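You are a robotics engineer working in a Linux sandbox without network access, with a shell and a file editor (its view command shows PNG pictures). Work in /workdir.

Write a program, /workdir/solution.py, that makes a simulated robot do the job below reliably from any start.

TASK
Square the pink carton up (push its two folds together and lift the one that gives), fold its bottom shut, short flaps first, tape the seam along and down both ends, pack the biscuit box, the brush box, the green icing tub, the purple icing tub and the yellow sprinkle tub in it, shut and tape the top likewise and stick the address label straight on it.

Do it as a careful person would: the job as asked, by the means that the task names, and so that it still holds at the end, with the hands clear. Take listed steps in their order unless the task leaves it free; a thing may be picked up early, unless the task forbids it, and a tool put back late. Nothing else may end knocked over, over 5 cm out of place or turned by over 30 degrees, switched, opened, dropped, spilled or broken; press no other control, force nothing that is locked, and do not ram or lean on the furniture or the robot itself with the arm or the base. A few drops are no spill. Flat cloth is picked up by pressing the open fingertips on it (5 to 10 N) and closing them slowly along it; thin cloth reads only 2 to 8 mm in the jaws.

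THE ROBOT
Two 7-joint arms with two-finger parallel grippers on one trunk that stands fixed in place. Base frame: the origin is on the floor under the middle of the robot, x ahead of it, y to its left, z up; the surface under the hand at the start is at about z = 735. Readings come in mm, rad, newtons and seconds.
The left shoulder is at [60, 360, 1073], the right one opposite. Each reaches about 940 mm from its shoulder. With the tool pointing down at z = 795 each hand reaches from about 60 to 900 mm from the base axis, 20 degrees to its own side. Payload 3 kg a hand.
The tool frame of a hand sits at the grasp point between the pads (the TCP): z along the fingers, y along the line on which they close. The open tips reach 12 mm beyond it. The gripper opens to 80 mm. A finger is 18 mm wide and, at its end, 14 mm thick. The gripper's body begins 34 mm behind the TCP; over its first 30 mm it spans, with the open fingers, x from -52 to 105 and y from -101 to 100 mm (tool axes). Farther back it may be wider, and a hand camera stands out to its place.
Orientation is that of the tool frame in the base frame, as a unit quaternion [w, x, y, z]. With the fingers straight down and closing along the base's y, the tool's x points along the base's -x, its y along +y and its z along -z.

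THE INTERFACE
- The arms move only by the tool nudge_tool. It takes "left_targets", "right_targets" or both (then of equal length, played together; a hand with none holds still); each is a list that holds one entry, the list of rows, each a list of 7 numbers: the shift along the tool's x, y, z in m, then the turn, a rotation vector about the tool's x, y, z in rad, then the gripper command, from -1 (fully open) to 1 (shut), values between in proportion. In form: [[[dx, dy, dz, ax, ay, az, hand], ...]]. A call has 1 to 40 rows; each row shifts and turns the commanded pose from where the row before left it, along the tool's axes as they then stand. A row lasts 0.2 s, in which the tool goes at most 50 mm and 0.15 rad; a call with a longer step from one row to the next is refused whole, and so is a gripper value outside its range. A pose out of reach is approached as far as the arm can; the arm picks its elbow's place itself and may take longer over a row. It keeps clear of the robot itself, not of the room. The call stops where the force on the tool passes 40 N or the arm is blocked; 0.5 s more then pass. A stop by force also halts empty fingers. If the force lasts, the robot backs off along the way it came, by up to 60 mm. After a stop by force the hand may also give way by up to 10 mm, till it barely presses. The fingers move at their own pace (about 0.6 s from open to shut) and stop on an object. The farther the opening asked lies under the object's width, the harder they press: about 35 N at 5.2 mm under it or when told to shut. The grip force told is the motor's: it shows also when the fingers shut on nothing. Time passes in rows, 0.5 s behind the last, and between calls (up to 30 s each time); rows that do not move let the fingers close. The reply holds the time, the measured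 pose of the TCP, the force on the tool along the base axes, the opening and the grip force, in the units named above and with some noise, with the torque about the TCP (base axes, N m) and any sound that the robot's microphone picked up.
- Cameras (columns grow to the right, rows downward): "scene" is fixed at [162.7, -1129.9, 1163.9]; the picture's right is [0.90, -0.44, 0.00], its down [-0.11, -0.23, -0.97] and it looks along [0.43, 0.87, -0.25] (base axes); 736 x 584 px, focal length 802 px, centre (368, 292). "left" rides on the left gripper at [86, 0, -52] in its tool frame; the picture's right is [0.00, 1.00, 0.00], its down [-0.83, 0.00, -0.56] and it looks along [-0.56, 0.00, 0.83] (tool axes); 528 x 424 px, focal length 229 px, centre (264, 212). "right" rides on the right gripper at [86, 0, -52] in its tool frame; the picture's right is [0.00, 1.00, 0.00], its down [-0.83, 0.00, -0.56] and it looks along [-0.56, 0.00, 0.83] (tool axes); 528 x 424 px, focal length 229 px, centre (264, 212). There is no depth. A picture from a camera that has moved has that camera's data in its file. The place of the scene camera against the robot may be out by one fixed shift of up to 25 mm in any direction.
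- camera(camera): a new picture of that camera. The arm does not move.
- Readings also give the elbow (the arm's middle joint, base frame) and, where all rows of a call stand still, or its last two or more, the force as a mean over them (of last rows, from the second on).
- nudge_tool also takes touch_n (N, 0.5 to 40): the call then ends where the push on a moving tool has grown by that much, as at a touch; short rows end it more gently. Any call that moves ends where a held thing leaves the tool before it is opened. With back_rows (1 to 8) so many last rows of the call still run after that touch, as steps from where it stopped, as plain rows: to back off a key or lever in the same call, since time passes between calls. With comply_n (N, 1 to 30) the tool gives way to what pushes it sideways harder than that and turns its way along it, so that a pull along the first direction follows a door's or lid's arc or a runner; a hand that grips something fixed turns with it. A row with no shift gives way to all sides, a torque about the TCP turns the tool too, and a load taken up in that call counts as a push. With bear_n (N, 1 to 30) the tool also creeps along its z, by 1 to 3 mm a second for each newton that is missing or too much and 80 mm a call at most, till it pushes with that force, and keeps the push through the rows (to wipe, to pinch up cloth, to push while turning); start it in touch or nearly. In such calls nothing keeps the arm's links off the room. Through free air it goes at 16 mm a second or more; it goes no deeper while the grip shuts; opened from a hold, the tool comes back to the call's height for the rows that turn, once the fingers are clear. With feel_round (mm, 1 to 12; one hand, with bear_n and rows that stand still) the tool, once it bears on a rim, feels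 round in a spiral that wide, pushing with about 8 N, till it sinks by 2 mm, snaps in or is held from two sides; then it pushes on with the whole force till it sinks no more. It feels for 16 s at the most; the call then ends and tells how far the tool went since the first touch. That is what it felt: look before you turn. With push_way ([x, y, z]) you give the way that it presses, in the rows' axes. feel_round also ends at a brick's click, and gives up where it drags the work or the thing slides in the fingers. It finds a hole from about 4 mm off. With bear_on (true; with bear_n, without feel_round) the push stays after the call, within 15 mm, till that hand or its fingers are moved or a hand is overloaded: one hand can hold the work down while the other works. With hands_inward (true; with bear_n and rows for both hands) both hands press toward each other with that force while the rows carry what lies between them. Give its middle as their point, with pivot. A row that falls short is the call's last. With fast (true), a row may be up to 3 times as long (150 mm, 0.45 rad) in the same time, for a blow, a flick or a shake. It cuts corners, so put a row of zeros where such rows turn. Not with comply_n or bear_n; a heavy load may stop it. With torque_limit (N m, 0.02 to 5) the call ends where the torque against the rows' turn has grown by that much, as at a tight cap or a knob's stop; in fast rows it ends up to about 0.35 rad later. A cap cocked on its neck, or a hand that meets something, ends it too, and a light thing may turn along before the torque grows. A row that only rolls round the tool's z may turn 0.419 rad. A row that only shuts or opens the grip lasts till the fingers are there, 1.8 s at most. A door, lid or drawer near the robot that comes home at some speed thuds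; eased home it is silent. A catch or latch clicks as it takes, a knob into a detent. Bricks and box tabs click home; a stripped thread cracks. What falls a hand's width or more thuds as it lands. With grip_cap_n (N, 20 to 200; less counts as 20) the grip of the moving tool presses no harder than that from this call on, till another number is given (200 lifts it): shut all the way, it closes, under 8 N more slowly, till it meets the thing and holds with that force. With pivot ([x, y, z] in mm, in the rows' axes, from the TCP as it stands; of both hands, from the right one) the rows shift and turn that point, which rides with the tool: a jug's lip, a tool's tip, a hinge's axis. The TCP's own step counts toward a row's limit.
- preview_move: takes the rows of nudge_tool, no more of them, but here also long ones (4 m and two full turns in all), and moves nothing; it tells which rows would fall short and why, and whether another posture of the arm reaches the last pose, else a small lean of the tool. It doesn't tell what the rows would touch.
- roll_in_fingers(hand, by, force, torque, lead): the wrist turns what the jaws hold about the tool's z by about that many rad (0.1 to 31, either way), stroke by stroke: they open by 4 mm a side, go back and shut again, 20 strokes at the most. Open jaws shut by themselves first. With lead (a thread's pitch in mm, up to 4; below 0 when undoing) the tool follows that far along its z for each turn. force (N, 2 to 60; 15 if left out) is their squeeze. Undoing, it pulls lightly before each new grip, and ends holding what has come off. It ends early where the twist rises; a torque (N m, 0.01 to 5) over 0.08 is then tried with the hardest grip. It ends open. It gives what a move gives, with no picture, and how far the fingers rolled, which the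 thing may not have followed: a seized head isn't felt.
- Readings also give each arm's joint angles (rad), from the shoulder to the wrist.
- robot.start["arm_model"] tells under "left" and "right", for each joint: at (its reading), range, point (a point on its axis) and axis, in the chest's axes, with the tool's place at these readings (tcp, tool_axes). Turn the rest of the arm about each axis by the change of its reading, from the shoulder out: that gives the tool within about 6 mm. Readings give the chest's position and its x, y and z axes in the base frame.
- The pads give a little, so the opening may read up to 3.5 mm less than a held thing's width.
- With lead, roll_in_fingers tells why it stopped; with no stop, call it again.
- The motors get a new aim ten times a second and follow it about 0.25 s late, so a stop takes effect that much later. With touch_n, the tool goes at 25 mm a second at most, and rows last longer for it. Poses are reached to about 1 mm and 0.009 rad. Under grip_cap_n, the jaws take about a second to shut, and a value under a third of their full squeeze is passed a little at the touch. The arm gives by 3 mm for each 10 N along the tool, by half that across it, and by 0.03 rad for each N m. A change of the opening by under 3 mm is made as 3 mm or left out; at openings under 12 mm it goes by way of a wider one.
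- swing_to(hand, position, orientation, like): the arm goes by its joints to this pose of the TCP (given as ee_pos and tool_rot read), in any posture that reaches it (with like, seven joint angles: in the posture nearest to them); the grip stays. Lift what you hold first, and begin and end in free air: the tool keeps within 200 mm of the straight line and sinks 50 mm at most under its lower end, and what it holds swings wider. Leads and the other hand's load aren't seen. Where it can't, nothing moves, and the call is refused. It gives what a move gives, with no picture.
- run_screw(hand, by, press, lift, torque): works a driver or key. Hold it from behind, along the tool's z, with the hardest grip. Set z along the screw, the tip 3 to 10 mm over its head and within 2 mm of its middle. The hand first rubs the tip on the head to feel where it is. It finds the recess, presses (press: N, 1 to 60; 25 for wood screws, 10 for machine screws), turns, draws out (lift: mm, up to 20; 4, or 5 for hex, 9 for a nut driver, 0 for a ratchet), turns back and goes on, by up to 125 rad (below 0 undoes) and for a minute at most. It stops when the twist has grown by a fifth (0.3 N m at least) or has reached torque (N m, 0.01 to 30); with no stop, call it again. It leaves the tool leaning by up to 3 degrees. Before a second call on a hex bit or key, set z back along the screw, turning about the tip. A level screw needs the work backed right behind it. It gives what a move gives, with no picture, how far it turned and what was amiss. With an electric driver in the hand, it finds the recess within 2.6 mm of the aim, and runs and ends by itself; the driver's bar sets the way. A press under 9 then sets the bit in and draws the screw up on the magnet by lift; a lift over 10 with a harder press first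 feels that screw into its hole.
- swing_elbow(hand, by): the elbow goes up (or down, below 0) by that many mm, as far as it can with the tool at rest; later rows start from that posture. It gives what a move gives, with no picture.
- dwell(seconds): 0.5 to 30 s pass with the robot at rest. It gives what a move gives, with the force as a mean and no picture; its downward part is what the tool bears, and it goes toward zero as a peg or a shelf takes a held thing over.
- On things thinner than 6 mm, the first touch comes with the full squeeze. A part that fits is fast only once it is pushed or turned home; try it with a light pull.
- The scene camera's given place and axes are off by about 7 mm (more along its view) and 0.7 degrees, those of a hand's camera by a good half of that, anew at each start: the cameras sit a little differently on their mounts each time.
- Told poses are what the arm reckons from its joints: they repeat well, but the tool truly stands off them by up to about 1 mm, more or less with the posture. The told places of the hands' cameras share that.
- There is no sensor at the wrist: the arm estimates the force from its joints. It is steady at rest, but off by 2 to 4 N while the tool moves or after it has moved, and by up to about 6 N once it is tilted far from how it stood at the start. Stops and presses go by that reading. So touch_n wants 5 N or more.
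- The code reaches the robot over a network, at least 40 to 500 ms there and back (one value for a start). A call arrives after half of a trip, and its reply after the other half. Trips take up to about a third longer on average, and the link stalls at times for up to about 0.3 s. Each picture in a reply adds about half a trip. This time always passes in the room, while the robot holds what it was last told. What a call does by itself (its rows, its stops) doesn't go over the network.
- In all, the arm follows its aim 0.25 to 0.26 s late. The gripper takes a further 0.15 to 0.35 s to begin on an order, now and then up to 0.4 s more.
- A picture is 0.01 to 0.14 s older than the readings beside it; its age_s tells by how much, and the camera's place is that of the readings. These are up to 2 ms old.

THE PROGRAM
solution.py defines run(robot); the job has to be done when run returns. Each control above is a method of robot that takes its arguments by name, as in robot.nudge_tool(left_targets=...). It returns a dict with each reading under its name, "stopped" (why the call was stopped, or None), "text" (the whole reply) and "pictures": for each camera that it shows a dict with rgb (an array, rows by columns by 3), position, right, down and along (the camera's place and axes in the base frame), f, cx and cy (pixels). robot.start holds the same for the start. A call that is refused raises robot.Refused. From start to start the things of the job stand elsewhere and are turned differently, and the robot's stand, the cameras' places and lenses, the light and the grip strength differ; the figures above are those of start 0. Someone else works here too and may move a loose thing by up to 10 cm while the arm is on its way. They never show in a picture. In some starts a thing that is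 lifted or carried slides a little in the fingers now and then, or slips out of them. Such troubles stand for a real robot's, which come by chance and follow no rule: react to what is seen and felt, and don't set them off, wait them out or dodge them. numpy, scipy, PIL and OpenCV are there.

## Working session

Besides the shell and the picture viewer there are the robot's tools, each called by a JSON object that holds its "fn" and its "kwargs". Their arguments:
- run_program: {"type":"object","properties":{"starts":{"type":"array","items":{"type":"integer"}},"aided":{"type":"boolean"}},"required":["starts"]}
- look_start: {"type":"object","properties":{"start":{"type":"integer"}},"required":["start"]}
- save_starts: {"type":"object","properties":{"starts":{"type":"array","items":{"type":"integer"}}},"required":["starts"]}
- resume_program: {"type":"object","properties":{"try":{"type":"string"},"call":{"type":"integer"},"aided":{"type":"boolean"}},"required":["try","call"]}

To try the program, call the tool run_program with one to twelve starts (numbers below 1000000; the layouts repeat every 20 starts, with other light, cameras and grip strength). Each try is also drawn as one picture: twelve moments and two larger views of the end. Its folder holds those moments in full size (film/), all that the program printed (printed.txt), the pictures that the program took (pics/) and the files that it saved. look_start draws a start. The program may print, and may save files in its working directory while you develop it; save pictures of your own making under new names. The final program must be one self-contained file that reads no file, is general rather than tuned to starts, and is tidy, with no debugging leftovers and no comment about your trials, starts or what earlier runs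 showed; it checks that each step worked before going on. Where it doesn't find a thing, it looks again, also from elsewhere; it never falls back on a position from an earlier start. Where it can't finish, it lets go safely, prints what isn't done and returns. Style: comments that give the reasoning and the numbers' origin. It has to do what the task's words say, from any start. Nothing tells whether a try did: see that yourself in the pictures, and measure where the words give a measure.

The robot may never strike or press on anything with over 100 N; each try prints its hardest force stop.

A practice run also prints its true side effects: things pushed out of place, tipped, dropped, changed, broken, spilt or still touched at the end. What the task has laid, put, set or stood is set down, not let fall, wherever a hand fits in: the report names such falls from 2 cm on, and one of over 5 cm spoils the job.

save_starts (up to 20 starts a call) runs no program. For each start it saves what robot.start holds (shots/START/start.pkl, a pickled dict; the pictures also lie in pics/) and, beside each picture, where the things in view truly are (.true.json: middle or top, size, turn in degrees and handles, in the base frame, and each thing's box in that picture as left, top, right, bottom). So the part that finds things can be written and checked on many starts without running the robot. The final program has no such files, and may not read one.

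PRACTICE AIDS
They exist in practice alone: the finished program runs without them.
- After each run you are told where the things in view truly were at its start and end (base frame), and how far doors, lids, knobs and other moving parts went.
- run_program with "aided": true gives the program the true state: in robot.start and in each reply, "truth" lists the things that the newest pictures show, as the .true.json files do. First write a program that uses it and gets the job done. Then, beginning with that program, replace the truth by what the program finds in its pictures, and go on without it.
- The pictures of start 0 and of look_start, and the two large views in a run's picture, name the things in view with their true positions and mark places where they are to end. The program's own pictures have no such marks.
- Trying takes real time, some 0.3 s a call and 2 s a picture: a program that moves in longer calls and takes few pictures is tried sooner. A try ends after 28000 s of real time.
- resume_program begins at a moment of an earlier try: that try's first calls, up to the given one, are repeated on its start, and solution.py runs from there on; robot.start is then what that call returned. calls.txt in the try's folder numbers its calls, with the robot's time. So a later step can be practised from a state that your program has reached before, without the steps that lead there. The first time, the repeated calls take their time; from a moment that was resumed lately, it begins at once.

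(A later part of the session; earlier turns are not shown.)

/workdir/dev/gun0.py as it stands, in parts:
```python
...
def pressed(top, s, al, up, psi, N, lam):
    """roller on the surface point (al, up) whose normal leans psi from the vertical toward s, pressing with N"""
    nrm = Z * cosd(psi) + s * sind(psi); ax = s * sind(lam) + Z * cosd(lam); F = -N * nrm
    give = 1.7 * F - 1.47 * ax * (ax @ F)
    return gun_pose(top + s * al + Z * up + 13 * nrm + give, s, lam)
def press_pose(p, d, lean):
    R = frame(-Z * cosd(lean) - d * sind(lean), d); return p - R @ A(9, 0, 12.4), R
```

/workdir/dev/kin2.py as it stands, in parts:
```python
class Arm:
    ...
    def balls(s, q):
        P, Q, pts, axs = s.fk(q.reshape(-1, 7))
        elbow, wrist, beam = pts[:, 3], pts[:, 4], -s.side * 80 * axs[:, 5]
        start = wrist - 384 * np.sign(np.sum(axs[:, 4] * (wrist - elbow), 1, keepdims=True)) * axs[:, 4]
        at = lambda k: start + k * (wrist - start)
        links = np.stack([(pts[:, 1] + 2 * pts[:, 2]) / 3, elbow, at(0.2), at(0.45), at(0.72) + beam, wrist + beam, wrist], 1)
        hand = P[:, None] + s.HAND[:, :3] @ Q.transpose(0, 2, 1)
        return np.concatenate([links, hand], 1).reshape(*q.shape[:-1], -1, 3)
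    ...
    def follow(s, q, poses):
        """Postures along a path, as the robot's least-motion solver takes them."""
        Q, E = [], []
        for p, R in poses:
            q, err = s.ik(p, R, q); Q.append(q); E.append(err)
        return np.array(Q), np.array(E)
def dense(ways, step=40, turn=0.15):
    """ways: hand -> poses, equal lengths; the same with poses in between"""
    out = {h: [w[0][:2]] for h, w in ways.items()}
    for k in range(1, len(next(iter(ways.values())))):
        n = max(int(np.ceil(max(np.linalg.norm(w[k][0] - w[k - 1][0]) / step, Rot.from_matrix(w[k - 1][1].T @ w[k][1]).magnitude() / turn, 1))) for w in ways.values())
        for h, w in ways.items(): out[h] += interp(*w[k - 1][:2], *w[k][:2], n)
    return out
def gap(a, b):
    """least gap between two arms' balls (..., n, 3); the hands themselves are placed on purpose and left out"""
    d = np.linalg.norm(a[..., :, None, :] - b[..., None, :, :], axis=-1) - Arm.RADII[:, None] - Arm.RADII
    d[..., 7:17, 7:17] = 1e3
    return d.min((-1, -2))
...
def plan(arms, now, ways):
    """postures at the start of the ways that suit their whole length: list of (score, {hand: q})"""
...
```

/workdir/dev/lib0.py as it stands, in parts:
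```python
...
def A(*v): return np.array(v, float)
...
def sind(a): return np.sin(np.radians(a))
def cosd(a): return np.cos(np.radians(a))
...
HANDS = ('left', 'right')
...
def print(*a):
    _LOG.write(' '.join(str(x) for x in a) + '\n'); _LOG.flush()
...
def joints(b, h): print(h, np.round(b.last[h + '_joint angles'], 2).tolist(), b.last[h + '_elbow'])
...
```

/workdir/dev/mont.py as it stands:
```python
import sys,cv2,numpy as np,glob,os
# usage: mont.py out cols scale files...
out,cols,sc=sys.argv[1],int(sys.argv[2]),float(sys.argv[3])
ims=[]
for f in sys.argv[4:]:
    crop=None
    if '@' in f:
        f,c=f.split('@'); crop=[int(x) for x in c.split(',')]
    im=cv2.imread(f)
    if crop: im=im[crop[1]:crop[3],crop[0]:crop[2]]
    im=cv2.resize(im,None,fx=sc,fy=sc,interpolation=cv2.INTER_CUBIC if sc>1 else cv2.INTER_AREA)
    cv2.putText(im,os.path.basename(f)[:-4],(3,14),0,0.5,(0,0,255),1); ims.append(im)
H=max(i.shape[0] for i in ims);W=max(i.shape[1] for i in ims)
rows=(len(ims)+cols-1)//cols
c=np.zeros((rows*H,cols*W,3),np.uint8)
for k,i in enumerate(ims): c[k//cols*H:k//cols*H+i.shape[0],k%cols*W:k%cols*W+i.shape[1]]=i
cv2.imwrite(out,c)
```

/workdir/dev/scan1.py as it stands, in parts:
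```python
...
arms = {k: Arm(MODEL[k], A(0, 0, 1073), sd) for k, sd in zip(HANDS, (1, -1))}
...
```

```bash
cd /workdir; cat dev/gun0.py dev/model0.py dev/plan0.py dev/stand0.py dev/flap0.py
```

```text
def gun_truth(b, *cams):
    b.truth = {}
    for c in cams or ('scene',): b.cam(c)
    g = b.truth.get('red tape gun')
    if g:
        R, p = b.R('right'), b.pos('right')
        print('   gun', g['centre'], g['yaw'], g['tilt'], 'in tool: centre', R.T @ (A(*g['centre']) - p), 'handle', R.T @ (A(*g['handles'][0]) - p), 'torque', b.last['right_torque'])
    print([ (n, {k: v for k, v in t.items() if k != 'name'}) for n, t in b.truth.items() if 'tape' in n and n != 'red tape gun'])
GRIP = A(42, 0, 0); ROLLER = A(235.7, -30.1, 0)
G2T = rot(Y, -23) @ DOWN      # tool axes in the gun's frame
def gun_pose(roller, s, lam):
    """roller centre, travel direction s, lean lam (deg, handle leading +)"""
    gx = -(s * sind(lam) + Z * cosd(lam)); gy = -(s * cosd(lam) - Z * sind(lam))
    G = np.column_stack([gx, gy, np.cross(gx, gy)])
    return roller + G @ (GRIP - ROLLER), G @ G2T
def pick_gun(b):
    b.cam('scene'); g = b.truth.get('red tape gun') or {'yaw': 9, 'handles': [[452, -381, 764]]}; G = rot(Z, g['yaw'])
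    p = A(*g['handles'][0]) + G @ GRIP; R = G @ G2T
    return [(p + Z * 250, R), (p + Z * 120, R), (p + Z * 30, R), (p, R), (p + Z * 250, R)]
def hold_way(C, a, along=-72):
    R = frame(-Z, -a)
    return [(C + a * along + Z * z, R) for z in (190, 90, 70, 3 + 12.4 - 4)]
def roller_now(b):
    G = b.R('right') @ G2T.T
    return b.pos('right') + G @ (ROLLER - GRIP)
def tape_info(b, *cams):
    b.truth = {}
    for c in cams or ('scene',): b.cam(c)
    g = b.truth.get('red tape gun'); R, p = b.R('right'), b.pos('right')
    print('   roller', roller_now(b), 'gun in tool', g and R.T @ (A(*g['centre']) - p), g and R.T @ (A(*g['handles'][0]) - p), 'tq', b.last['right_torque'])
    print('   ', ' '.join(f"{''.join(w[0] for w in n.split()[2:])}={t['now']:.1f}" for n, t in sorted(b.truth.items()) if 'now' in t and n.startswith('pink')), [(t['centre'], t['yaw'], t['tilt']) for n, t in b.truth.items() if n == 'pink carton'],
          [(n, {k: v for k, v in t.items() if k != 'name'}) for n, t in b.truth.items() if 'tape' in n and n != 'red tape gun'])
def brief(b, tag, cam='scene'):
    b.truth = {}; b.cam(cam); g = b.truth.get('red tape gun'); R, p = b.R('right'), b.pos('right')
    c = b.truth.get('pink carton')
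    print(tag, 'roller', roller_now(b), 'F', b.force('right'), 'tq', b.last['right_torque'], 'w', b.last['right_grip_width'], 'h', g and R.T @ (A(*g['handles'][0]) - p),
          c and (c['centre'], c['yaw'], c['tilt']), [t['now'] for n, t in sorted(b.truth.items()) if n.endswith(('front bottom flap', 'back bottom flap'))])
def pressed(top, s, al, up, psi, N, lam):
    """roller on the surface point (al, up) whose normal leans psi from the vertical toward s, pressing with N"""
    nrm = Z * cosd(psi) + s * sind(psi); ax = s * sind(lam) + Z * cosd(lam); F = -N * nrm
    give = 1.7 * F - 1.47 * ax * (ax @ F)
    return gun_pose(top + s * al + Z * up + 13 * nrm + give, s, lam)
def press_pose(p, d, lean):
    R = frame(-Z * cosd(lean) - d * sind(lean), d); return p - R @ A(9, 0, 12.4), R
MODEL = {'left': {'at': [0.07435, -0.25045, 0.085, 2.34852, 0.0274, 1.04423, 0.14923], 'range': [[-2.86234, 2.86234], [-1.72788, 1.72788], [-2.86234, 2.86234], [0.10472, 3.03687], [-2.86234, 2.86234], [-0.57596, 3.12414], [-3.64774, 2.07694]], 'point': [[60.0, 360.0, 0.0], [60.0, 360.0, 0.0], [-18.1, 365.8, 306.1], [60.8, 352.9, 326.5], [429.9, 297.2, 204.3], [429.9, 297.2, 204.3], [516.8, 284.4, 97.2]], 'axis': [[0.0, 0.0, -1.0], [0.0743, 0.9972, 0.0], [0.2472, -0.0184, -0.9688], [0.156, 0.9875, 0.021], [-0.8548, 0.1243, 0.5038], [0.1424, 0.9898, -0.0027], [0.0018, 0.0024, 1.0]], 'slides': [False, False, False, False, False, False, False], 'tcp': [516.6, 284.2, -2.8], 'tool_axes': [[-1.0, -0.0063, 0.0019], [-0.0063, 1.0, -0.0024], [-0.0018, -0.0024, -1.0]]}, 'right': {'at': [0.35744, 0.18919, 0.06912, 2.05844, -0.01676, 0.89396, 0.43651], 'range': [[-2.86234, 2.86234], [-1.72788, 1.72788], [-2.86234, 2.86234], [0.10472, 3.03687], [-2.86234, 2.86234], [-0.57596, 3.12414], [-3.64774, 2.07694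]], 'point': [[60.0, -360.0, 0.0], [60.0, -360.0, 0.0], [115.7, -339.2, 310.4], [189.4, -305.6, 294.9], [508.3, -158.7, 118.9], [508.3, -158.7, 118.9], [588.1, -121.5, 12.0]], 'axis': [[0.0, 0.0, 1.0], [-0.3499, 0.9368, 0.0], [0.1761, 0.0658, 0.9822], [-0.4125, 0.9109, 0.013], [0.7071, 0.3292, -0.6258], [-0.4221, 0.9066, -0.0001], [0.0006, 0.0002, -1.0]], 'slides': [False, False, False, False, False, False, False], 'tcp': [588.2, -121.5, -88.0], 'tool_axes': [[-1.0, 0.0008, -0.0006], [0.0008, 1.0, 0.0002], [0.0006, 0.0002, -1.0]]}}
def ready(b, ways, width=None):
    """swing to the ways' first poses in the postures that suit the whole ways"""
    if not hasattr(b, 'arm'):
        b.arm = {k: Arm(b.r.start['arm_model'][k] if 'arm_model' in b.r.start else MODEL[k], A(0, 0, 1073), sd) for k, sd in zip(HANDS, (1, -1))}
    now = {h: np.array(b.last[h + '_joint angles']) for h in HANDS}
    opts = plan(b.arm, now, ways)
    if width is not None: b.path({h: [(None, None, width)] for h in ways})
    for h in ways:
        for sc, q in opts[:20]:
            try:
                b.swing(h, *ways[h][0][:2], like=q[h]); print('ready', h, '%.2f' % sc, np.round(q[h], 2).tolist()); break
            except b.r.Refused as e: print('refused', h, e)
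        else: raise RuntimeError('no swing')
        opts = [o for o in opts if o[1][h] is q[h] or np.allclose(o[1][h], q[h])]
def box_truth(b, cams=('scene',), up=False):
    b.truth = {}
    for c in cams: b.cam(c)
    T = b.truth; c = T['pink carton']; a = A(cosd(c['yaw']), sind(c['yaw']), 0)
    th = [T[n]['now'] for n in T if n.endswith(('left wall', 'right wall'))] + [180 - T[n]['now'] for n in T if n.endswith('back wall')]
    n = np.cross(Z, a) * (-1 if up else 1)
    C = A(*c['centre']) + n * (1.5 + 75 * sind(th[0])) + a * 75 * cosd(th[0]) + Z * 50.5
    print('box', C, c['yaw'], c['tilt'], ' '.join(f"{''.join(w[0] for w in n.split()[2:])}={t['now']:.1f}" for n, t in sorted(T.items()) if 'now' in t and n.startswith('pink')))
    if a[1] > 0: a = -a
    return C, a, np.cross(Z, a)
HOME = {'left': (A(480, 280, 1120), DOWN), 'right': (A(480, -280, 1120), DOWN)}
def standup_ways(o, u, C2, yaw2, peak=131, V=-32, ll=45, lr=45):
    """o: front wall centre on the table; C2: where the carton is to stand; yaw2: its u there. Returns lists of (left, right) poses."""
    v = np.cross(Z, u)
    e = lambda a: u * cosd(a) + Z * sind(a)
    def L(p, lean):
        R = frame(e(lean - 90), -e(lean)); return p - R @ A(-9, 0, 12.4), R
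    def Rr(p, lean):
        R = frame(e(-90 - lean), -e(180 - lean)); return p - R @ A(-9, 0, 12.4), R
    P = lambda uu, z: o * A(1, 1, 0) + u * uu + v * V + Z * z
    def state(th, beta, mid, ll, lr, ov, T=np.eye(3)):
        d = 210 * e(beta - th / 2) + 150 * e(beta + th / 2); n = unit(d)
        l, r = L(-d / 2 + n * ov, ll), Rr(d / 2 - n * ov, lr)
        return (mid + T @ l[0], T @ l[1]), (mid + T @ r[0], T @ r[1])
    ontable = lambda th, ll, lr, ov: state(th, th / 2, P(-105, 737.5) + (210 * e(0) + 150 * e(th)) / 2, ll, lr, ov)
    arc = lambda th, ov: Rr(P(105 + 150 * cosd(th) - ov, 739.5 + 150 * sind(th)), 5)
    W = {}
    W['over'] = [(L(P(-115, 900), 4), Rr(P(264, 900), 5))]
    W['near'] = [(L(P(-115, 760), 4), Rr(P(264, 760), 5))]
    W['down'] = [(L(P(-115, 737), 4), Rr(P(264, 745), 5))]
    pushed = L(P(-94, 737), 4)
    W['push'] = [(pushed, Rr(P(244, 745), 5))]
    W['crack'] = [(pushed, arc(th, 11)) for th in (4, 6, 8)]
    W['open'] = [ontable(12, 4, 5, 10), ontable(16, 4, 5, 9), ontable(20, 4, 5, 8)]
    W['lift'] = [state(20, 6, P(73, 800), 4, 5, 8), state(20, 0, P(73, 850), 20, 20, 8), state(20, 0, P(73, 925), 45, 45, 8)]
    mid0 = P(73, 925); mid1 = A(C2[0], C2[1], 925)
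    dyaw = yaw2 - (np.degrees(np.arctan2(u[1], u[0])) - 45)
    T = lambda k: rot(Z, dyaw * k) @ rot(u, -90)
    W['turn'] = [state(20, 0, mid0 + (mid1 - mid0) * k, 45, 45, 8, rot(u, -90 * k)) for k in np.linspace(0, 1, 11)]
    W['square'] = [state(th, 0, mid1.copy(), 45, 45, ov, T(k)) for th, ov, k in ((30, 6, 0), (40, 4.5, .1), (50, 3.5, .3), (60, 3, .5), (75, 2.5, .75), (90, 2, 1))]
    mid1[2] = 735 + 126 - V + 3
    W['bend'] = [state(th, 0, mid1.copy(), ll, lr, 2, T(1)) for th in (90, 100, 110, 120, peak - 2)]
    mid1[2] -= 3
    W['free'] = [state(th, 0, mid1.copy(), ll, lr, 2, T(1)) for th in (peak - 2, 115, 100, 85, 70)]
    l, r = W['free'][-1]
    W['away'] = [tuple((p - R[:, 2] * 15 + Z * z, R) for p, R in (l, r)) for z in (0, 150)]
    return W
def both(b, w, **kw): return b.path({'left': [s[0] for s in w], 'right': [s[1] for s in w]}, **kw)
def home(b):
    for h in HANDS: ready(b, {h: [HOME[h]]})
def outer(h, w, d, up=110, out=50):
    p, R = w[0]
    return [(p + Z * up + d * out + Y * (60 if h == 'left' else -60), R), (p + Z * up, R)] + w
def edge(hinge, d, inward, up, lean, side=-1):
    """fingertip's inner (side -1) or outer edge at this place from the hinge; d points outward"""
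    R = frame(-Z * cosd(lean) - d * sind(lean), d)
    return hinge - d * inward + Z * up - R @ A(9 * side, 0, 12.4), R
def polar(hinge, d, phi, r, lean, side=-1, off=0):
    return edge(hinge, d, r * sind(phi) - off * cosd(phi), r * cosd(phi) + off * sind(phi), lean, side)
def near_far(n):
    if n[1] < -0.05 or (abs(n[1]) <= 0.05 and n[0] > 0): n = -n
    return (('left', n), ('right', -n))
def splay_ways(C, n):
    return {h: outer(h, [polar(C + d * 75, d, -k, 60, 12, 1) for k in (-8, *range(10, 91, 10))], d, 60) for h, d in near_far(n)}
def splay_long(b):
    C, a, n = box_truth(b)
    ready(b, splay_ways(C, n), 0)
    C, a, n = box_truth(b); ways = splay_ways(C, n)
    b.path({h: ways[h][1:3] for h in HANDS}, step=15)
    b.path({h: ways[h][3:] for h in HANDS}, step=8); st(b)
    b.path({h: ways[h][:5:-1] + [(ways[h][6][0] + Z * 130, None)] for h in HANDS}, step=15)
def short_ways(C, a):
    ways = {}
    for h, d in (('left', -a), ('right', a)):
        H = C + d * 105 - Z * 3.5
        w = [edge(H, d, -14, 70, 12)] + [polar(H, d, phi, r, 12, -1, 1) for phi, r in ((0, 70), (15, 69), (30, 67), (45, 64), (60, 61), (77, 58))]
        w += [polar(H, d, phi, r, lean, 1) for phi, r, lean in ((90, 40, 12), (105, 39, 10), (120, 39, 7), (132, 39, 4), (142, 40, 2), (151, 40, 0), (159, 39.5, 0))]
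        ways[h] = outer(h, w, d, 60, 0)
    return ways
def fold_short(b):
    C, a, n = box_truth(b)
    ready(b, short_ways(C, a), 50)
    C, a, n = box_truth(b); ways = short_ways(C, a)
    b.path({h: ways[h][1:3] for h in HANDS}, step=15); st(b)
    for i, j in ((3, 10), (10, 16)):
        b.path({h: ways[h][i:j] for h in HANDS}, step=6, still=2); st(b); box_truth(b)
    b.dwell(8)
    b.path({h: ways[h][14:8:-1] + [(ways[h][9][0] + Z * 120, None)] for h in HANDS}, step=10); st(b); box_truth(b)
def long_ways(C, n):
    ways = {}
    for h, d in near_far(n):
        H = C + d * 75
        w = [edge(H, d, -70, 40, 0)] + [edge(H, d, 75 * sind(phi) - 3, 75 * cosd(phi) - 12 - (phi + 45) / 8, 0) for phi in (-45, -30, -15, 0)]
        w += [polar(H, d, phi, r, lean, -1, 2) for phi, r, lean in ((10, 56, 2), (20, 54, 5), (35, 50, 9), (50, 46, 13), (65, 42, 16), (74, 40, 16))]
        w += [polar(H, d, 92, 25, 18, 1, 2)]
        ways[h] = outer(h, w, d, 110, 0)
    return ways
def fold_long(b):
    C, a, n = box_truth(b)
    ready(b, long_ways(C, n), 80)
    C, a, n = box_truth(b); ways = long_ways(C, n)
    b.path({h: ways[h][1:3] for h in HANDS}, step=15); st(b)
    for i, j in ((3, 8), (8, 10), (10, 14)):
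        rep = b.path({h: ways[h][i:j] for h in HANDS}, step=5, still=2); st(b); box_truth(b)
        if rep['stopped']: break
    b.dwell(8)
    b.path({h: ways[h][12:9:-1] + [(ways[h][10][0] + Z * 120, None)] for h in HANDS}, step=10); st(b); box_truth(b)
```

```bash
cd /workdir; cat dev/e11.py dev/e14.py dev/e15.py; cat dev/b.sh dev/last.sh dev/pic.sh
```

```text
def run(robot):
    b = Bot(robot)
    c = b.truth['pink carton']; o = A(*c['centre']); u = A(cosd(c['yaw']), sind(c['yaw']), 0)
    W = standup_ways(o, u, A(455, -10, 0), -105, peak=133, V=-35)
    w = sum(W.values(), [])
    for j, h in enumerate(HANDS): ready(b, h, [x[j] for x in w], 0)
    both(b, W['near']); both(b, W['down'], step=10); st(b)
    both(b, W['push'], step=5, still=3); st(b)
    both(b, W['crack'], step=3, still=2); st(b); angles(b)
    both(b, W['open'], step=4, still=2); st(b); angles(b)
    both(b, W['lift'], step=6, turn=0.05, still=2); st(b); angles(b)
    both(b, W['turn'], step=10, turn=0.06, still=2); st(b); angles(b)
    both(b, W['square'], step=6, turn=0.06, still=2); st(b); angles(b)
    both(b, W['bend'], step=6, still=2); st(b); angles(b)
    both(b, W['free'], step=4); both(b, W['away'], step=20); angles(b)
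    home(b)
    C, a, n = box_truth(b)
    if C[2] < 900: return
    splay_long(b, C, a, n); home(b)
    C, a, n = box_truth(b)
    ways = {}
    for h, d in (('left', -a), ('right', a)):
        H = C + d * 105 - Z * 3
        w = [flap_pose(H, d, phi, r, 15) for phi, r in ((0, 68), (15, 68), (30, 67), (45, 66), (60, 65), (75, 63), (90, 60), (105, 58), (120, 56), (135, 54))]
        ways[h] = [(w[0][0] + d * 12 + Z * 90, w[0][1]), (w[0][0] + d * 12, w[0][1])] + w
        ready(b, h, ways[h])
    b.path({h: ways[h][1:2] for h in HANDS}, step=15); st(b)
    for i in range(2, 12):
        b.path({h: ways[h][i:i + 1] for h in HANDS}, step=6, still=2); st(b); box_truth(b)
    b.path({h: [(ways[h][-1][0] + Z * 150, None)] for h in HANDS}, step=10); st(b); box_truth(b)
    home(b)
def run(robot):
    b = Bot(robot)
    splay_long(b); home(b); fold_short(b); home(b); fold_long(b); home(b)
    def tw(top, s):
        return [gun_pose(top - s * 170 + Z * 60, s, 0), gun_pose(top - s * 140 - Z * 45, s, 0), gun_pose(top - s * 120 + Z * 12, s, 0), gun_pose(top - s * 60 + Z * 12, s, 10), gun_pose(top + s * 60 + Z * 12, s, 45), gun_pose(top + s * 120 - Z * 45, s, 50)]
    w = pick_gun(b)
    ready(b, {'right': w}, 50)
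    b.path({'right': w[1:3]}); b.move('right', *w[3], step=5); b.jaws('right', 0, still=4); st(b, 'gripped')
    b.by('right', Z * 20, step=4); b.move('right', *w[4], step=20); tape_info(b)
    C, a, n = box_truth(b); s = -a; top = C + Z * 3
    hw = hold_way(C, a)
    ready(b, {'left': hw}, 80)
    b.path({'left': hw[1:3]}); b.move('left', *hw[3], step=4, still=2); st(b, 'hold'); box_truth(b)
    w = tw(top, s)
    ready(b, {'right': w}); st(b); tape_info(b)
    b.move('right', *w[1], step=15, still=2); st(b); tape_info(b)
def run(robot):
    b = Bot(robot)
    C, a, n = box_truth(b); s = -a; top = C + Z * 3
    G = lambda *x: pressed(top, s, *x)
    b.path({'left': [press_pose(top + s * 82 - Z * 3, s, k) for k in (0, 15, 30, 45, 58)]}, turn=0.08); b.jaws('left', 56, still=3); st(b)
    C, a, n = box_truth(b); s = -a; top = C + Z * 3
    b.move('right', *G(-120, -45, -90, 0, 0), step=5)
    b.move('right', *G(-108, -45, -90, 5.5, 0), step=2, still=3); brief(b, 'touch')
    b.move('right', *G(-108, -1, -90, 5, 0), step=3, still=3); brief(b, 'up')
    b.path({'right': [G(-108, -1, -70, 5, 0), G(-107.5, -0.5, -45, 6, 0), G(-107, 0, -20, 8, 0), G(-105, 0, 0, 10, 0)]}, step=2, still=3); brief(b, 'corner')
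    b.path({'right': [G(-80, 0, 0, 9, 5), G(10, 0, 0, 8, 10)]}, step=5, still=3); brief(b, 'mid')
    b.by('left', Z * 30 + s * 20, step=5)
    b.by('left', Z * 100 + s * 150 + X * 100, step=30); ready(b, {'left': [(A(600, 430, 1250), DOWN)]})
    b.path({'right': [G(70, 0, 0, 8, 12), G(90, 0, 0, 7, 15)]}, step=5, still=3); brief(b, 'end')
    b.path({'right': [G(92, 0, 0, 5, 30), G(96, 0, 0, 4, 50)]}, step=5, turn=0.06, still=3); brief(b, 'lean')
    side = -np.cross(Z, s)
    hold = press_pose(top + side * 62 - s * 10 - Z * 9, side, 30)
    b.jaws('left', 80)
    park = (hold[0] + Z * 170 + side * 90, hold[1])
    ready(b, {'left': [park, (hold[0] + Z * 25, hold[1]), hold]})
    b.move('left', hold[0] + Z * 25, step=15); b.move('left', *hold, step=3, still=2); st(b); brief(b, 'held')
    b.move('right', *G(106, 0, 0, 5, 50), step=3)
    for psi in (25, 50, 70, 90):
        b.move('right', *G(107, -1, psi, {25: 6, 50: 10}.get(psi, 8), 50), step=2, still=3); brief(b, psi)
    for up in (-25, -55):
        b.move('right', *G(108, up, 90, 8.5, 52), step=3, still=3); brief(b, up)
    for lam in (46, 42, 38, 34):
        b.move('right', *G(108, -55, 90, 6, lam), step=3, turn=0.04, still=3); brief(b, lam)
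    b.by('right', s * 40, step=3, still=2); brief(b, 'off')
    b.move('left', *park, step=15); ready(b, {'left': [(A(600, 430, 1250), DOWN)]})
    b.by('right', Z * 150, step=20); b.by('right', -s * 400, step=20)
    ready(b, {'left': [cam_pose(top + s * 300 + Z * 100, top + s * 100 - Z * 30, -side)]}); b.cam('left')
#!/bin/bash
cd /workdir; cat dev/lib0.py dev/kin2.py dev/gun0.py dev/model0.py dev/plan0.py dev/stand0.py dev/flap0.py dev/$1.py > solution.py
#!/bin/bash
d=$(ls -d /workdir/runs/*/ | tail -1); echo $d; cut -c1-${1:-260} $d/log.txt
#!/bin/bash
# pic.sh n cols scale [cam]
cd /workdir; d=$(ls -d runs/*/ | tail -1); python3 dev/mont.py v/m.png $2 $3 $(ls ${d}pics/*${4:-scene}.png | tail -$1 | sed "s/$/$5/")
```

View /workdir/start0/pics/000_scene.png

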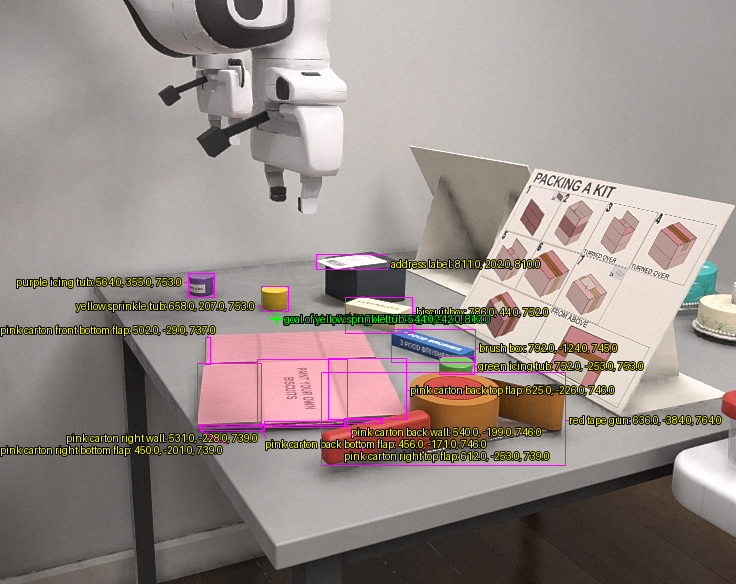

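```bash
cd /workdir; cat dev/scan1.py dev/truths.py; cat shots/4/pics/000_scene.true.json 2>/dev/null | head -c 3500; ls shots/4 shots/4/pics; cat runs/032_start4/log.txt | cut -c1-250
```

```text
import sys, json, pickle, numpy as np
src = ''.join(open(f'dev/{n}.py').read() for n in ('lib0','kin2','gun0','model0','plan0','stand0','flap0'))
src = src.replace("_LOG = open('log.txt', 'w')", "_LOG = sys.stdout")
exec(src)
arms = {k: Arm(MODEL[k], A(0, 0, 1073), sd) for k, sd in zip(HANDS, (1, -1))}
NOW = {'left': A(0.27, -0.4, -0.07, 2.36, -0.03, 1.18, 0.22), 'right': A(0.06, -0.4, 0.11, 2.36, 0.05, 1.18, 0.15)}
import json,glob
def things(i):
    seen={}
    for f in sorted(glob.glob(f'/workdir/shots/{i}/pics/000_*.true.json')):
        for t in json.load(open(f))['things']: seen[t['name']]=t
    return seen
def carton(i):
    T=things(i)
    if 'pink carton' in T: c=T['pink carton']; return A(*c['centre']),c['yaw']
    w=T.get('pink carton back wall') 
    v=-A(*w['axis'])*np.sign(-w['axis'][0]); u=np.cross(v,Z)
    return A(*w['centre'][:2],737)-u*150, round(float(np.degrees(np.arctan2(u[1],u[0]))))
{"time_s": 0.0, "things": [{"name": "pink carton", "centre": [505.0, 48.0, 737.0], "size": [210.0, 101.0, 4.0], "yaw": -88.0, "tilt": 0, "foot_top_z": [735.0, 738.0]}, {"name": "biscuit box", "centre": [765.0, 119.0, 752.0], "size": [105.0, 52.0, 34.0], "yaw": -30.0, "tilt": 0, "foot_top_z": [735.0, 769.0], "box": [408, 311, 466, 336]}, {"name": "pink carton inside", "top": [460.0, 46.0, 813.0], "size": [198.0, 138.0], "yaw": -88.0}, {"name": "brush box", "centre": [735.0, -85.0, 745.0], "size": [140.0, 34.0, 20.0], "yaw": -105.0, "tilt": 0, "foot_top_z": [735.0, 755.0], "box": [465, 341, 520, 382]}, {"name": "green icing tub", "centre": [747.0, -213.0, 753.0], "size": [48.0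, 48.0, 36.0], "yaw": -69.0, "tilt": 0, "foot_top_z": [735.0, 771.0], "box": [537, 361, 574, 397]}, {"name": "purple icing tub", "centre": [537.0, 416.0, 753.0], "size": [48.0, 48.0, 36.0], "yaw": -84.0, "tilt": 0, "foot_top_z": [735.0, 771.0], "box": [260, 294, 283, 315]}, {"name": "yellow sprinkle tub", "centre": [409.0, 281.0, 753.0], "size": [48.0, 48.0, 36.0], "yaw": -60.0, "tilt": 0, "foot_top_z": [735.0, 771.0], "box": [212, 314, 239, 339]}, {"name": "address label", "centre": [744.0, 262.0, 810.0], "size": [76.0, 114.0, 0.0], "yaw": -62.0, "tilt": 0, "foot_top_z": [809.0, 811.0], "box": [360, 275, 421, 288]}, {"name": "pink carton back top flap", "centre": [600.0, -98.0, 746.0], "handles": [[630.0, -97.0, 746.0]], "moves": "turns", "axis": [-0.04, 1.0, 0.0], "pivot": [562.0, -100.0, 746.0], "now": 0.0, "shut_open": [90.0, 0.0], "box": [363, 352, 482, 405]}, {"name": "pink carton right top flap", "centre": [597.0, -128.0, 739.0], "handles": [[627.0, -127.0, 739.0]], "moves": "turns", "axis": [0.04, -1.0, 0.03], "pivot": [559.0, -130.0, 739.0], "now": -0.0, "shut_open": [90.0, 0.0], "box": [436, 400, 463, 409]}, {"name": "pink carton back wall", "centre": [511.0, -102.0, 746.0], "moves": "turns", "axis": [-1.0, -0.04, 0.0], "pivot": [516.0, -207.0, 744.0], "now": 178.0, "shut_open": [90.0, 0.0], "box": [300, 359, 441, 423]}, {"name": "pink carton right wall", "centre": [513.0, -132.0, 739.0], "moves": "turns", "axis": [-1.0, -0.04, 0.0], "pivot": [509.0, -57.0, 738.0], "now": 2.0, "shut_open": [90.0, 0.0], "box": [370, 408, 438, 425]}, {"name": "pink carton back bottom flap", "centre": [423.0, -106.0, 746.0], "handles": [[394.0, -141.0, 746.0]], "moves": "turns", "axis": [0.04, -1.0, 0.0], "pivot": [461.0, -104.0, 746.0], "now": 0.0, "shut_open": [90.0, 0.0], "box":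 [252, 370, 367, 436]}, {"name": "pink carton right bottom flap", "centre": [428.0, -136.0, 739.0], "handles": [[397.0, -113.0, 739.0]], "moves": "turns", "axis": [-0.04, 1.0, -0.03], "pivot": [466.0, -134.0, 739.0], "now": -0.0, "shut_open": [90.0, 0.0], "box": [269, 398, 370, 439]}, {"name": "pink carton front top flap", "centre": [594.0, 52.0, 737.0], "handles": [[623.0, 53.0, 737.0]], "moves": "turns", "axis": [0.04, -1.0, 0.0], "pivot": [555.0, 50.0, 737.0], "now": 0.0, "shut_open": [90.0, 0.0]}, {"name": "red tape gun", "centre": [541.0, -348.0, 764.0], "size": [307.0, 125.0, 58.0], "yaw": 9.0, "tilt": 0, "foot_top_z": [735.0, 793.0], "handles": [[452.0, -381.0, 764.0]], "box": [380, 389, 634, 516]}]}shots/4:
pics
start.pkl

shots/4/pics:
000_left.json
000_left.png
000_left.true.json
000_right.json
000_right.png
000_right.true.json
000_scene.json
000_scene.png
000_scene.true.json
box [453.9  -3.9 911.5] -104.0 90 bbf=87.1 bw=91.1 fbf=87.2 lbf=89.6 ltf=0.0 lw=88.9 rbf=104.4 rw=88.9
 t=199.1 L[476.2  82.6 928.1] F[-1.2 -0.2 21.3] w56.0 g0 | R[ 408.9 -176.  1062.8] F[ 2.   0.2 -3.3] w21.8 g24
box [456.   -3.2 911.5] -103.0 90 bbf=90.3 bw=91.6 fbf=90.3 ftf=0.7 lbf=90.0 ltf=0.0 lw=88.4 rbf=103.9
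   >> heard: rip
touch roller [ 430.4 -118.4  868.2] F [-0.4 -4.6 -2.4] tq [-0.7, 0.36, 0.2] w 22.4 h [ 36.   -0.7 -16.1] ([382.0, 17.0, 861.0], -103.0, 90) [90.3, 90.3]
up roller [ 430.9 -118.2  911.7] F [-0.1 -3.  -4.2] tq [-0.48, 0.3, 0.09] w 22.4 h [ 36.5  -1.  -16.8] ([382.0, 17.0, 861.0], -103.0, 90) [90.3, 90.3]
   >> heard: rip
corner roller [ 432.8 -109.4  925.8] F [ 1.4 -4.5 -0.1] tq [-0.31, 0.29, 0.33] w 22.1 h [ 35.8  -1.3 -15.9] ([382.0, 16.0, 861.0], -103.0, 90) [90.4, 90.3]
   >> heard: rip, rip, rip, rip
mid roller [458.9   8.2 927.3] F [ 0.6 -3.8  4.5] tq [0.24, 0.15, 0.54] w 22.1 h [ 36.   -0.5 -16. ] ([382.0, 17.0, 861.0], -103.0, 90) [90.6, 90.5]
ready left -0.00 [-0.11, -0.04, -0.02, 1.66, -0.0, 1.52, -0.13]
   >> heard: rip, rip, rip
end roller [477.3  85.6 927.3] F [-1.  -1.4  7.3] tq [-0.04, 0.14, 0.38] w 22.1 h [ 36.   -0.  -16.1] ([382.0, 17.0, 861.0], -103.0, 90) [90.4, 90.4]
   >> heard: rip
lean roller [478.9  90.2 925.2] F [ 0.3 -1.5  3.3] tq [-0.15, 0.38, 0.37] w 22.4 h [ 37.1  -1.7 -16.3] ([382.0, 17.0, 861.0], -103.0, 90) [90.4, 90.4]
```

```bash
cd /workdir; cat > /tmp/t1.py <<'EOF'
exec(open('dev/scan1.py').read())
C=A(456,-3,911.5); a=A(cosd(-103),sind(-103),0); s=-a; top=C+Z*3; side=-np.cross(Z,s)
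G=lambda *x: pressed(top,s,*x)
import re
q=[json.loads(l) for l in open('runs/032_start4/joints.jsonl')]
qr=[x for x in q if 'right_joint angles' in x][-1]
now={h:np.array(qr[h+'_joint angles']) for h in HANDS}; print(now)
gw=[G(96,0,0,4,50),G(107,-1,50,8,50),G(108,-55,90,8,52),G(108,-55,90,6,34)]
Q,E=arms['right'].follow(now['right'][None],dense({'right':gw})['right']); print(E.max(), Q[-1])
Br=arms['right'].balls(Q)
for ang in (0,20,45):
  for lean in (10,20,30):
    for al in (-10,-40):
      for up,out in ((110,40),(60,60)):
        d=side*cosd(ang)+s*sind(ang)
        hold=press_pose(top+side*62+s*al-Z*9,d,lean)
        w=[(hold[0]+Z*up+side*out,hold[1]),(hold[0]+Z*25,hold[1]),hold]
        o=plan(arms,now,{'left':w})
        if not o: print(ang,lean,al,up,'none'); continue
        Ql,El=arms['left'].follow(o[0][1]['left'][None],dense({'left':w})['left'])
        g=gap(arms['left'].balls(Ql[-1]),Br[:,0]).min()
        print(ang,lean,al,up,'%.2f'%o[0][0],'gap %.0f'%g)
EOF
python3 /tmp/t1.py
```

```text
{'left': array([ 0.1, -0. , -0.2,  1.7, -0. ,  1.5, -0.1]), 'right': array([ 0.9,  0.8,  0.5,  1.3, -1.6,  1.8, -2. ])}
0.0017650536843506377 [[ 0.7  0.7  0.6  1.5 -1.5  1.6 -1.6]]
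0 10 -10 110 0.20 gap 15
0 10 -10 60 0.18 gap 13
0 10 -40 110 0.17 gap 12
0 10 -40 60 0.16 gap 4
0 20 -10 110 0.30 gap 25
0 20 -10 60 0.11 gap 9
0 20 -40 110 0.20 gap 18
0 20 -40 60 0.03 gap 3
0 30 -10 110 0.05 gap 3
0 30 -10 60 -0.20 gap 2
0 30 -40 110 -0.05 gap -7
0 30 -40 60 -0.27 gap -8
20 10 -10 110 0.24 gap 6
20 10 -10 60 0.25 gap 12
20 10 -40 110 0.16 gap 11
20 10 -40 60 0.17 gap 4
20 20 -10 110 0.34 gap 29
20 20 -10 60 0.19 gap 21
20 20 -40 110 0.27 gap 24
20 20 -40 60 0.10 gap 12
20 30 -10 110 0.19 gap 26
20 30 -10 60 -0.01 gap 3
20 30 -40 110 0.11 gap 18
20 30 -40 60 -0.10 gap -10
45 10 -10 110 0.26 gap 18
45 10 -10 60 0.17 gap 3
45 10 -40 110 0.21 gap 13
45 10 -40 60 0.18 gap 5
45 20 -10 110 0.37 gap 32
45 20 -10 60 0.32 gap 33
45 20 -40 110 0.33 gap 27
45 20 -40 60 0.21 gap 29
45 30 -10 110 0.47 gap 40
45 30 -10 60 0.23 gap 26
45 30 -40 110 0.37 gap 30
45 30 -40 60 0.17 gap 15
```

```bash
cd /workdir; python3 - <<'EOF'
s=open('dev/e15.py').read()
s=s.replace("hold = press_pose(top + side * 62 - s * 10 - Z * 9, side, 30)","hold = press_pose(top + side * 62 - s * 10 - Z * 9, side * cosd(20) + s * sind(20), 20)")
s=s.replace("park = (hold[0] + Z * 170 + side * 90, hold[1])","park = (hold[0] + Z * 110 + side * 40, hold[1])")
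open('dev/e15.py','w').write(s)
EOF
dev/b.sh e15
```

```text
(no output)
```

{"fn": "resume_program", "kwargs": {"try": "runs/028_start4", "call": 85, "aided": true}}

```text
start 4: the program ran to its end; ended at 298 s after 54 calls; force stops 0; side effects: parcel gun is still touched; picture: runs/033_start4/film.png
truly, at the start (base frame, mm): pink carton middle [505.0, 48.0, 737.0], turned -88.0 degrees; biscuit box middle [765.0, 119.0, 752.0], turned -30.0 degrees; pink carton inside top [460.0, 46.0, 813.0], turned -88.0 degrees; brush box middle [735.0, -85.0, 745.0], turned -105.0 degrees; green icing tub middle [747.0, -213.0, 753.0], turned -69.0 degrees; purple icing tub middle [537.0, 416.0, 753.0], turned -84.0 degrees; yellow sprinkle tub middle [409.0, 281.0, 753.0], turned -60.0 degrees; address label middle [744.0, 262.0, 810.0], turned -62.0 degrees; pink carton back top flap middle [600.0, -98.0, 746.0], turned to 0.0 degrees (shut 90.0, open 0.0); pink carton right top flap middle [597.0, -128.0, 739.0], turned to -0.0 degrees (shut 90.0, open 0.0); pink carton back wall middle [511.0, -102.0, 746.0], turned to 178.0 degrees (shut 90.0, open 0.0); pink carton right wall middle [513.0, -132.0, 739.0], turned to 2.0 degrees (shut 90.0, open 0.0); pink carton back bottom flap middle [423.0, -106.0, 746.0], turned to 0.0 degrees (shut 90.0, open 0.0); pink carton right bottom flap middle [428.0, -136.0, 739.0], turned to -0.0 degrees (shut 90.0, open 0.0); pink carton front top flap middle [594.0, 52.0, 737.0], turned to 0.0 degrees (shut 90.0, open 0.0); red tape gun middle [541.0, -348.0, 764.0], turned 9.0 degrees
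truly, at the end (base frame, mm): pink carton middle [384.0, 15.0, 861.0], turned -103.0 degrees; biscuit box middle [765.0, 119.0, 752.0], turned -30.0 degrees; pink carton inside top [459.0, -2.0, 906.0], turned -103.0 degrees; brush box middle [735.0, -85.0, 745.0], turned -105.0 degrees; green icing tub middle [747.0, -213.0, 753.0], turned -69.0 degrees; yellow sprinkle tub middle [409.0, 281.0, 753.0], turned -60.0 degrees; address label middle [744.0, 262.0, 810.0], turned -62.0 degrees; red tape gun middle [410.0, -204.0, 1154.0], turned -105.0 degrees; pink carton left wall middle [482.0, 100.0, 861.0], turned to 88.3 degrees (shut 90.0, open 0.0); pink carton left bottom flap middle [472.0, 63.0, 908.0], turned to 90.6 degrees (shut 90.0, open 0.0); pink carton left top flap middle [482.0, 100.0, 777.0], turned to 0.0 degrees (shut 90.0, open 0.0); pink carton front bottom flap middle [421.0, 7.0, 912.0], turned to 90.3 degrees (shut 90.0, open 0.0); pink carton back bottom flap middle [496.0, -14.0, 912.0], turned to 90.4 degrees (shut 90.0, open 0.0); pink carton back wall middle [533.0, -23.0, 861.0], turned to 91.7 degrees (shut 90.0, open 0.0); pink carton front top flap middle [384.0, 15.0, 773.0], turned to -0.5 degrees (shut 90.0, open 0.0); pink carton back top flap middle [532.0, -22.0, 773.0], turned to 1.8 degrees (shut 90.0, open 0.0)
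truly, parts that move: pink carton back top flap turns from 90 (shut) to 0 (open) degrees: 0 at the start, 0 to 1.9 on the way, 1.8 at the end; pink carton right top flap turns from 90 (shut) to 0 (open) degrees: -0 at the start, -0 to -0 on the way, -0 at the end; pink carton back wall turns from 90 (shut) to 0 (open) degrees: 178 at the start, 91.1 to 178 on the way, 91.7 at the end; pink carton right wall turns from 90 (shut) to 0 (open) degrees: 2 at the start, 2 to 88.9 on the way, 88.3 at the end; pink carton back bottom flap turns from 90 (shut) to 0 (open) degrees: 0 at the start, 0 to 90.6 on the way, 90.4 at the end; pink carton right bottom flap turns from 90 (shut) to 0 (open) degrees: -0 at the start, -0 to 104.4 on the way, 103.8 at the end; pink carton front top flap turns from 90 (shut) to 0 (open) degrees: 0 at the start, -0.5 to 0.8 on the way, -0.5 at the end; pink carton left bottom flap turns from 90 (shut) to 0 (open) degrees: 89.6 at the start, 89.6 to 93.2 on the way, 90.6 at the end
```

```bash
cd /workdir; dev/last.sh 220 | tail -32
```

```text
 t=199.2 L[475.8  82.6 928.1] F[-1.5 -0.3 20.9] w56.0 g0 | R[ 408.9 -176.  1062.8] F[ 1.5  0.6 -3.4] w21.8 g24
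box [456.   -3.4 911.5] -103.0 90 bbf=90.3 bw=91.7 fbf=90.3 ftf=0.8 lbf=90.0 ltf=0.0 lw=88.3 rbf=103.9
   >> heard: rip
touch roller [ 430.2 -118.7  868.4] F [ 0.  -4.6 -2.2] tq [-0.69, 0.35, 0.18] w 22.4 h [ 35.8  -0.8 -16.2] ([382.0, 17.0, 861.0], -103.0, 90) [90.3, 90.3]
up roller [ 430.  -118.8  912.4] F [-2.5 -3.6 -3.8] tq [-0.41, 0.21, 0.17] w 22.4 h [ 35.7  -1.4 -16.6] ([382.0, 17.0, 861.0], -103.0, 90) [90.3, 90.3]
   >> heard: rip
corner roller [ 432.3 -110.7  924.8] F [ 1.2 -4.1 -0.8] tq [-0.29, 0.33, 0.29] w 22.1 h [ 36.5  -1.1 -16.5] ([382.0, 17.0, 861.0], -103.0, 90) [90.3, 90.3]
   >> heard: rip, rip, rip
mid roller [458.7   8.  927.1] F [-0.8 -3.4  3.7] tq [0.15, 0.04, 0.48] w 21.8 h [ 36.2   0.  -15.8] ([382.0, 17.0, 861.0], -103.0, 90) [90.6, 90.5]
ready left -0.00 [-0.11, -0.04, -0.01, 1.66, -0.0, 1.52, -0.13]
   >> heard: rip, rip, rip
end roller [477.1  84.9 927.2] F [-2.3 -2.1  7.5] tq [-0.07, 0.24, 0.4] w 22.1 h [ 36.4  -0.5 -15.4] ([382.0, 17.0, 861.0], -103.0, 90) [90.6, 90.4]
   >> heard: rip
lean roller [478.1  89.9 925.3] F [ 1.4 -0.8  3.3] tq [-0.17, 0.26, 0.28] w 22.4 h [ 36.9  -1.6 -15.7] ([382.0, 17.0, 861.0], -103.0, 90) [90.5, 90.4]
ready left 0.34 [0.39, 0.46, 0.27, 1.53, 0.12, 1.42, -2.4]
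 t=251.0 L[511.9 -27.6 928.4] F[-0.8  3.8 15.7] w80.1 g0 | R[ 508.1  218.  1070.4] F[-0.5 -1.3  2.3] w22.4 g23
held roller [479.5  89.2 925.4] F [-0.5 -1.3  2.3] tq [-0.44, 0.16, 0.42] w 22.4 h [ 37.   -0.8 -15.7] ([384.0, 16.0, 861.0], -103.0, 90) [90.5, 90.4]
25 roller [481.6 104.2 924. ] F [-0.2  0.9  2.9] tq [-0.57, 0.18, 0.3] w 22.4 h [ 36.9  -1.4 -15.4] ([384.0, 16.0, 861.0], -103.0, 90) [90.5, 90.4]
50 roller [481.8 108.4 922.4] F [2.1 3.1 2.7] tq [-0.17, 0.01, 0.25] w 22.4 h [ 36.8  -0.9 -16. ] ([384.0, 16.0, 861.0], -103.0, 90) [90.5, 90.4]
   >> heard: rip
70 roller [482.3 112.8 915.6] F [-0.7  1.1 -1.6] tq [0.87, 0.08, 0.58] w 22.1 h [ 37.2  -0.1 -15.1] ([384.0, 16.0, 861.0], -103.0, 90) [90.5, 90.4]
90 roller [482.5 111.  913.1] F [ 0.6  0.4 -2.9] tq [0.9, 0.13, 0.59] w 22.1 h [ 36.3   0.5 -15.4] ([384.0, 16.0, 861.0], -103.0, 90) [90.5, 90.4]
-25 roller [482.5 110.3 892.4] F [ 1.9  2.8 -3. ] tq [0.85, 0.06, 0.25] w 22.4 h [ 37.4   0.7 -15. ] ([384.0, 16.0, 861.0], -103.0, 90) [90.5, 90.4]
-55 roller [483.4 110.1 862.1] F [ 0.3  2.  -2.4] tq [0.9, 0.14, 0.37] w 22.4 h [ 36.8   1.  -15. ] ([384.0, 16.0, 861.0], -103.0, 90) [90.5, 90.4]
46 roller [483.1 109.5 862. ] F [ 2.   0.8 -3.1] tq [0.73, 0.29, 0.05] w 22.4 h [ 37.    0.8 -15.4] ([384.0, 15.0, 861.0], -103.0, 90) [90.4, 90.4]
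   >> heard: snap
42 roller [483.  109.2 862.4] F [ 1.   1.8 -5.9] tq [0.81, -0.12, 0.22] w 22.4 h [ 36.4   1.  -15.1] ([384.0, 15.0, 861.0], -103.0, 90) [90.4, 90.4]
38 roller [482.7 108.5 862.1] F [ 1.4  0.9 -2.1] tq [0.85, 0.0, 0.34] w 22.7 h [ 36.9   1.6 -15.3] ([384.0, 15.0, 861.0], -103.0, 90) [90.4, 90.3]
34 roller [483.1 110.2 863.6] F [ 2.   6.5 -0.2] tq [0.81, 0.08, 0.02] w 22.7 h [ 37.1   1.8 -14.7] ([384.0, 15.0, 861.0], -103.0, 90) [90.4, 90.3]
off roller [492.  145.6 862.2] F [ 1.1 -1.8 -4.3] tq [0.37, -0.06, 0.41] w 22.7 h [ 36.6   1.8 -14.1] ([384.0, 15.0, 861.0], -103.0, 90) [90.4, 90.3]
ready left -0.00 [-0.07, -0.04, -0.06, 1.66, -0.0, 1.52, -0.13]
ready left 0.19 [-0.1, 0.5, -0.1, 2.17, 1.23, 1.81, 0.42]
```

```bash
cd /workdir; ls runs/033_start4/pics | tail -6; python3 dev/mont.py v/m.png 2 1.5 runs/033_start4/pics/$(ls runs/033_start4/pics | grep left.png | tail -1) runs/033_start4/pics/$(ls runs/033_start4/pics | grep scene.png | tail -4 | head -1)@200,100,620,440
```

```text
160_scene.json
160_scene.png
162_scene.json
162_scene.png
169_left.json
169_left.png
```

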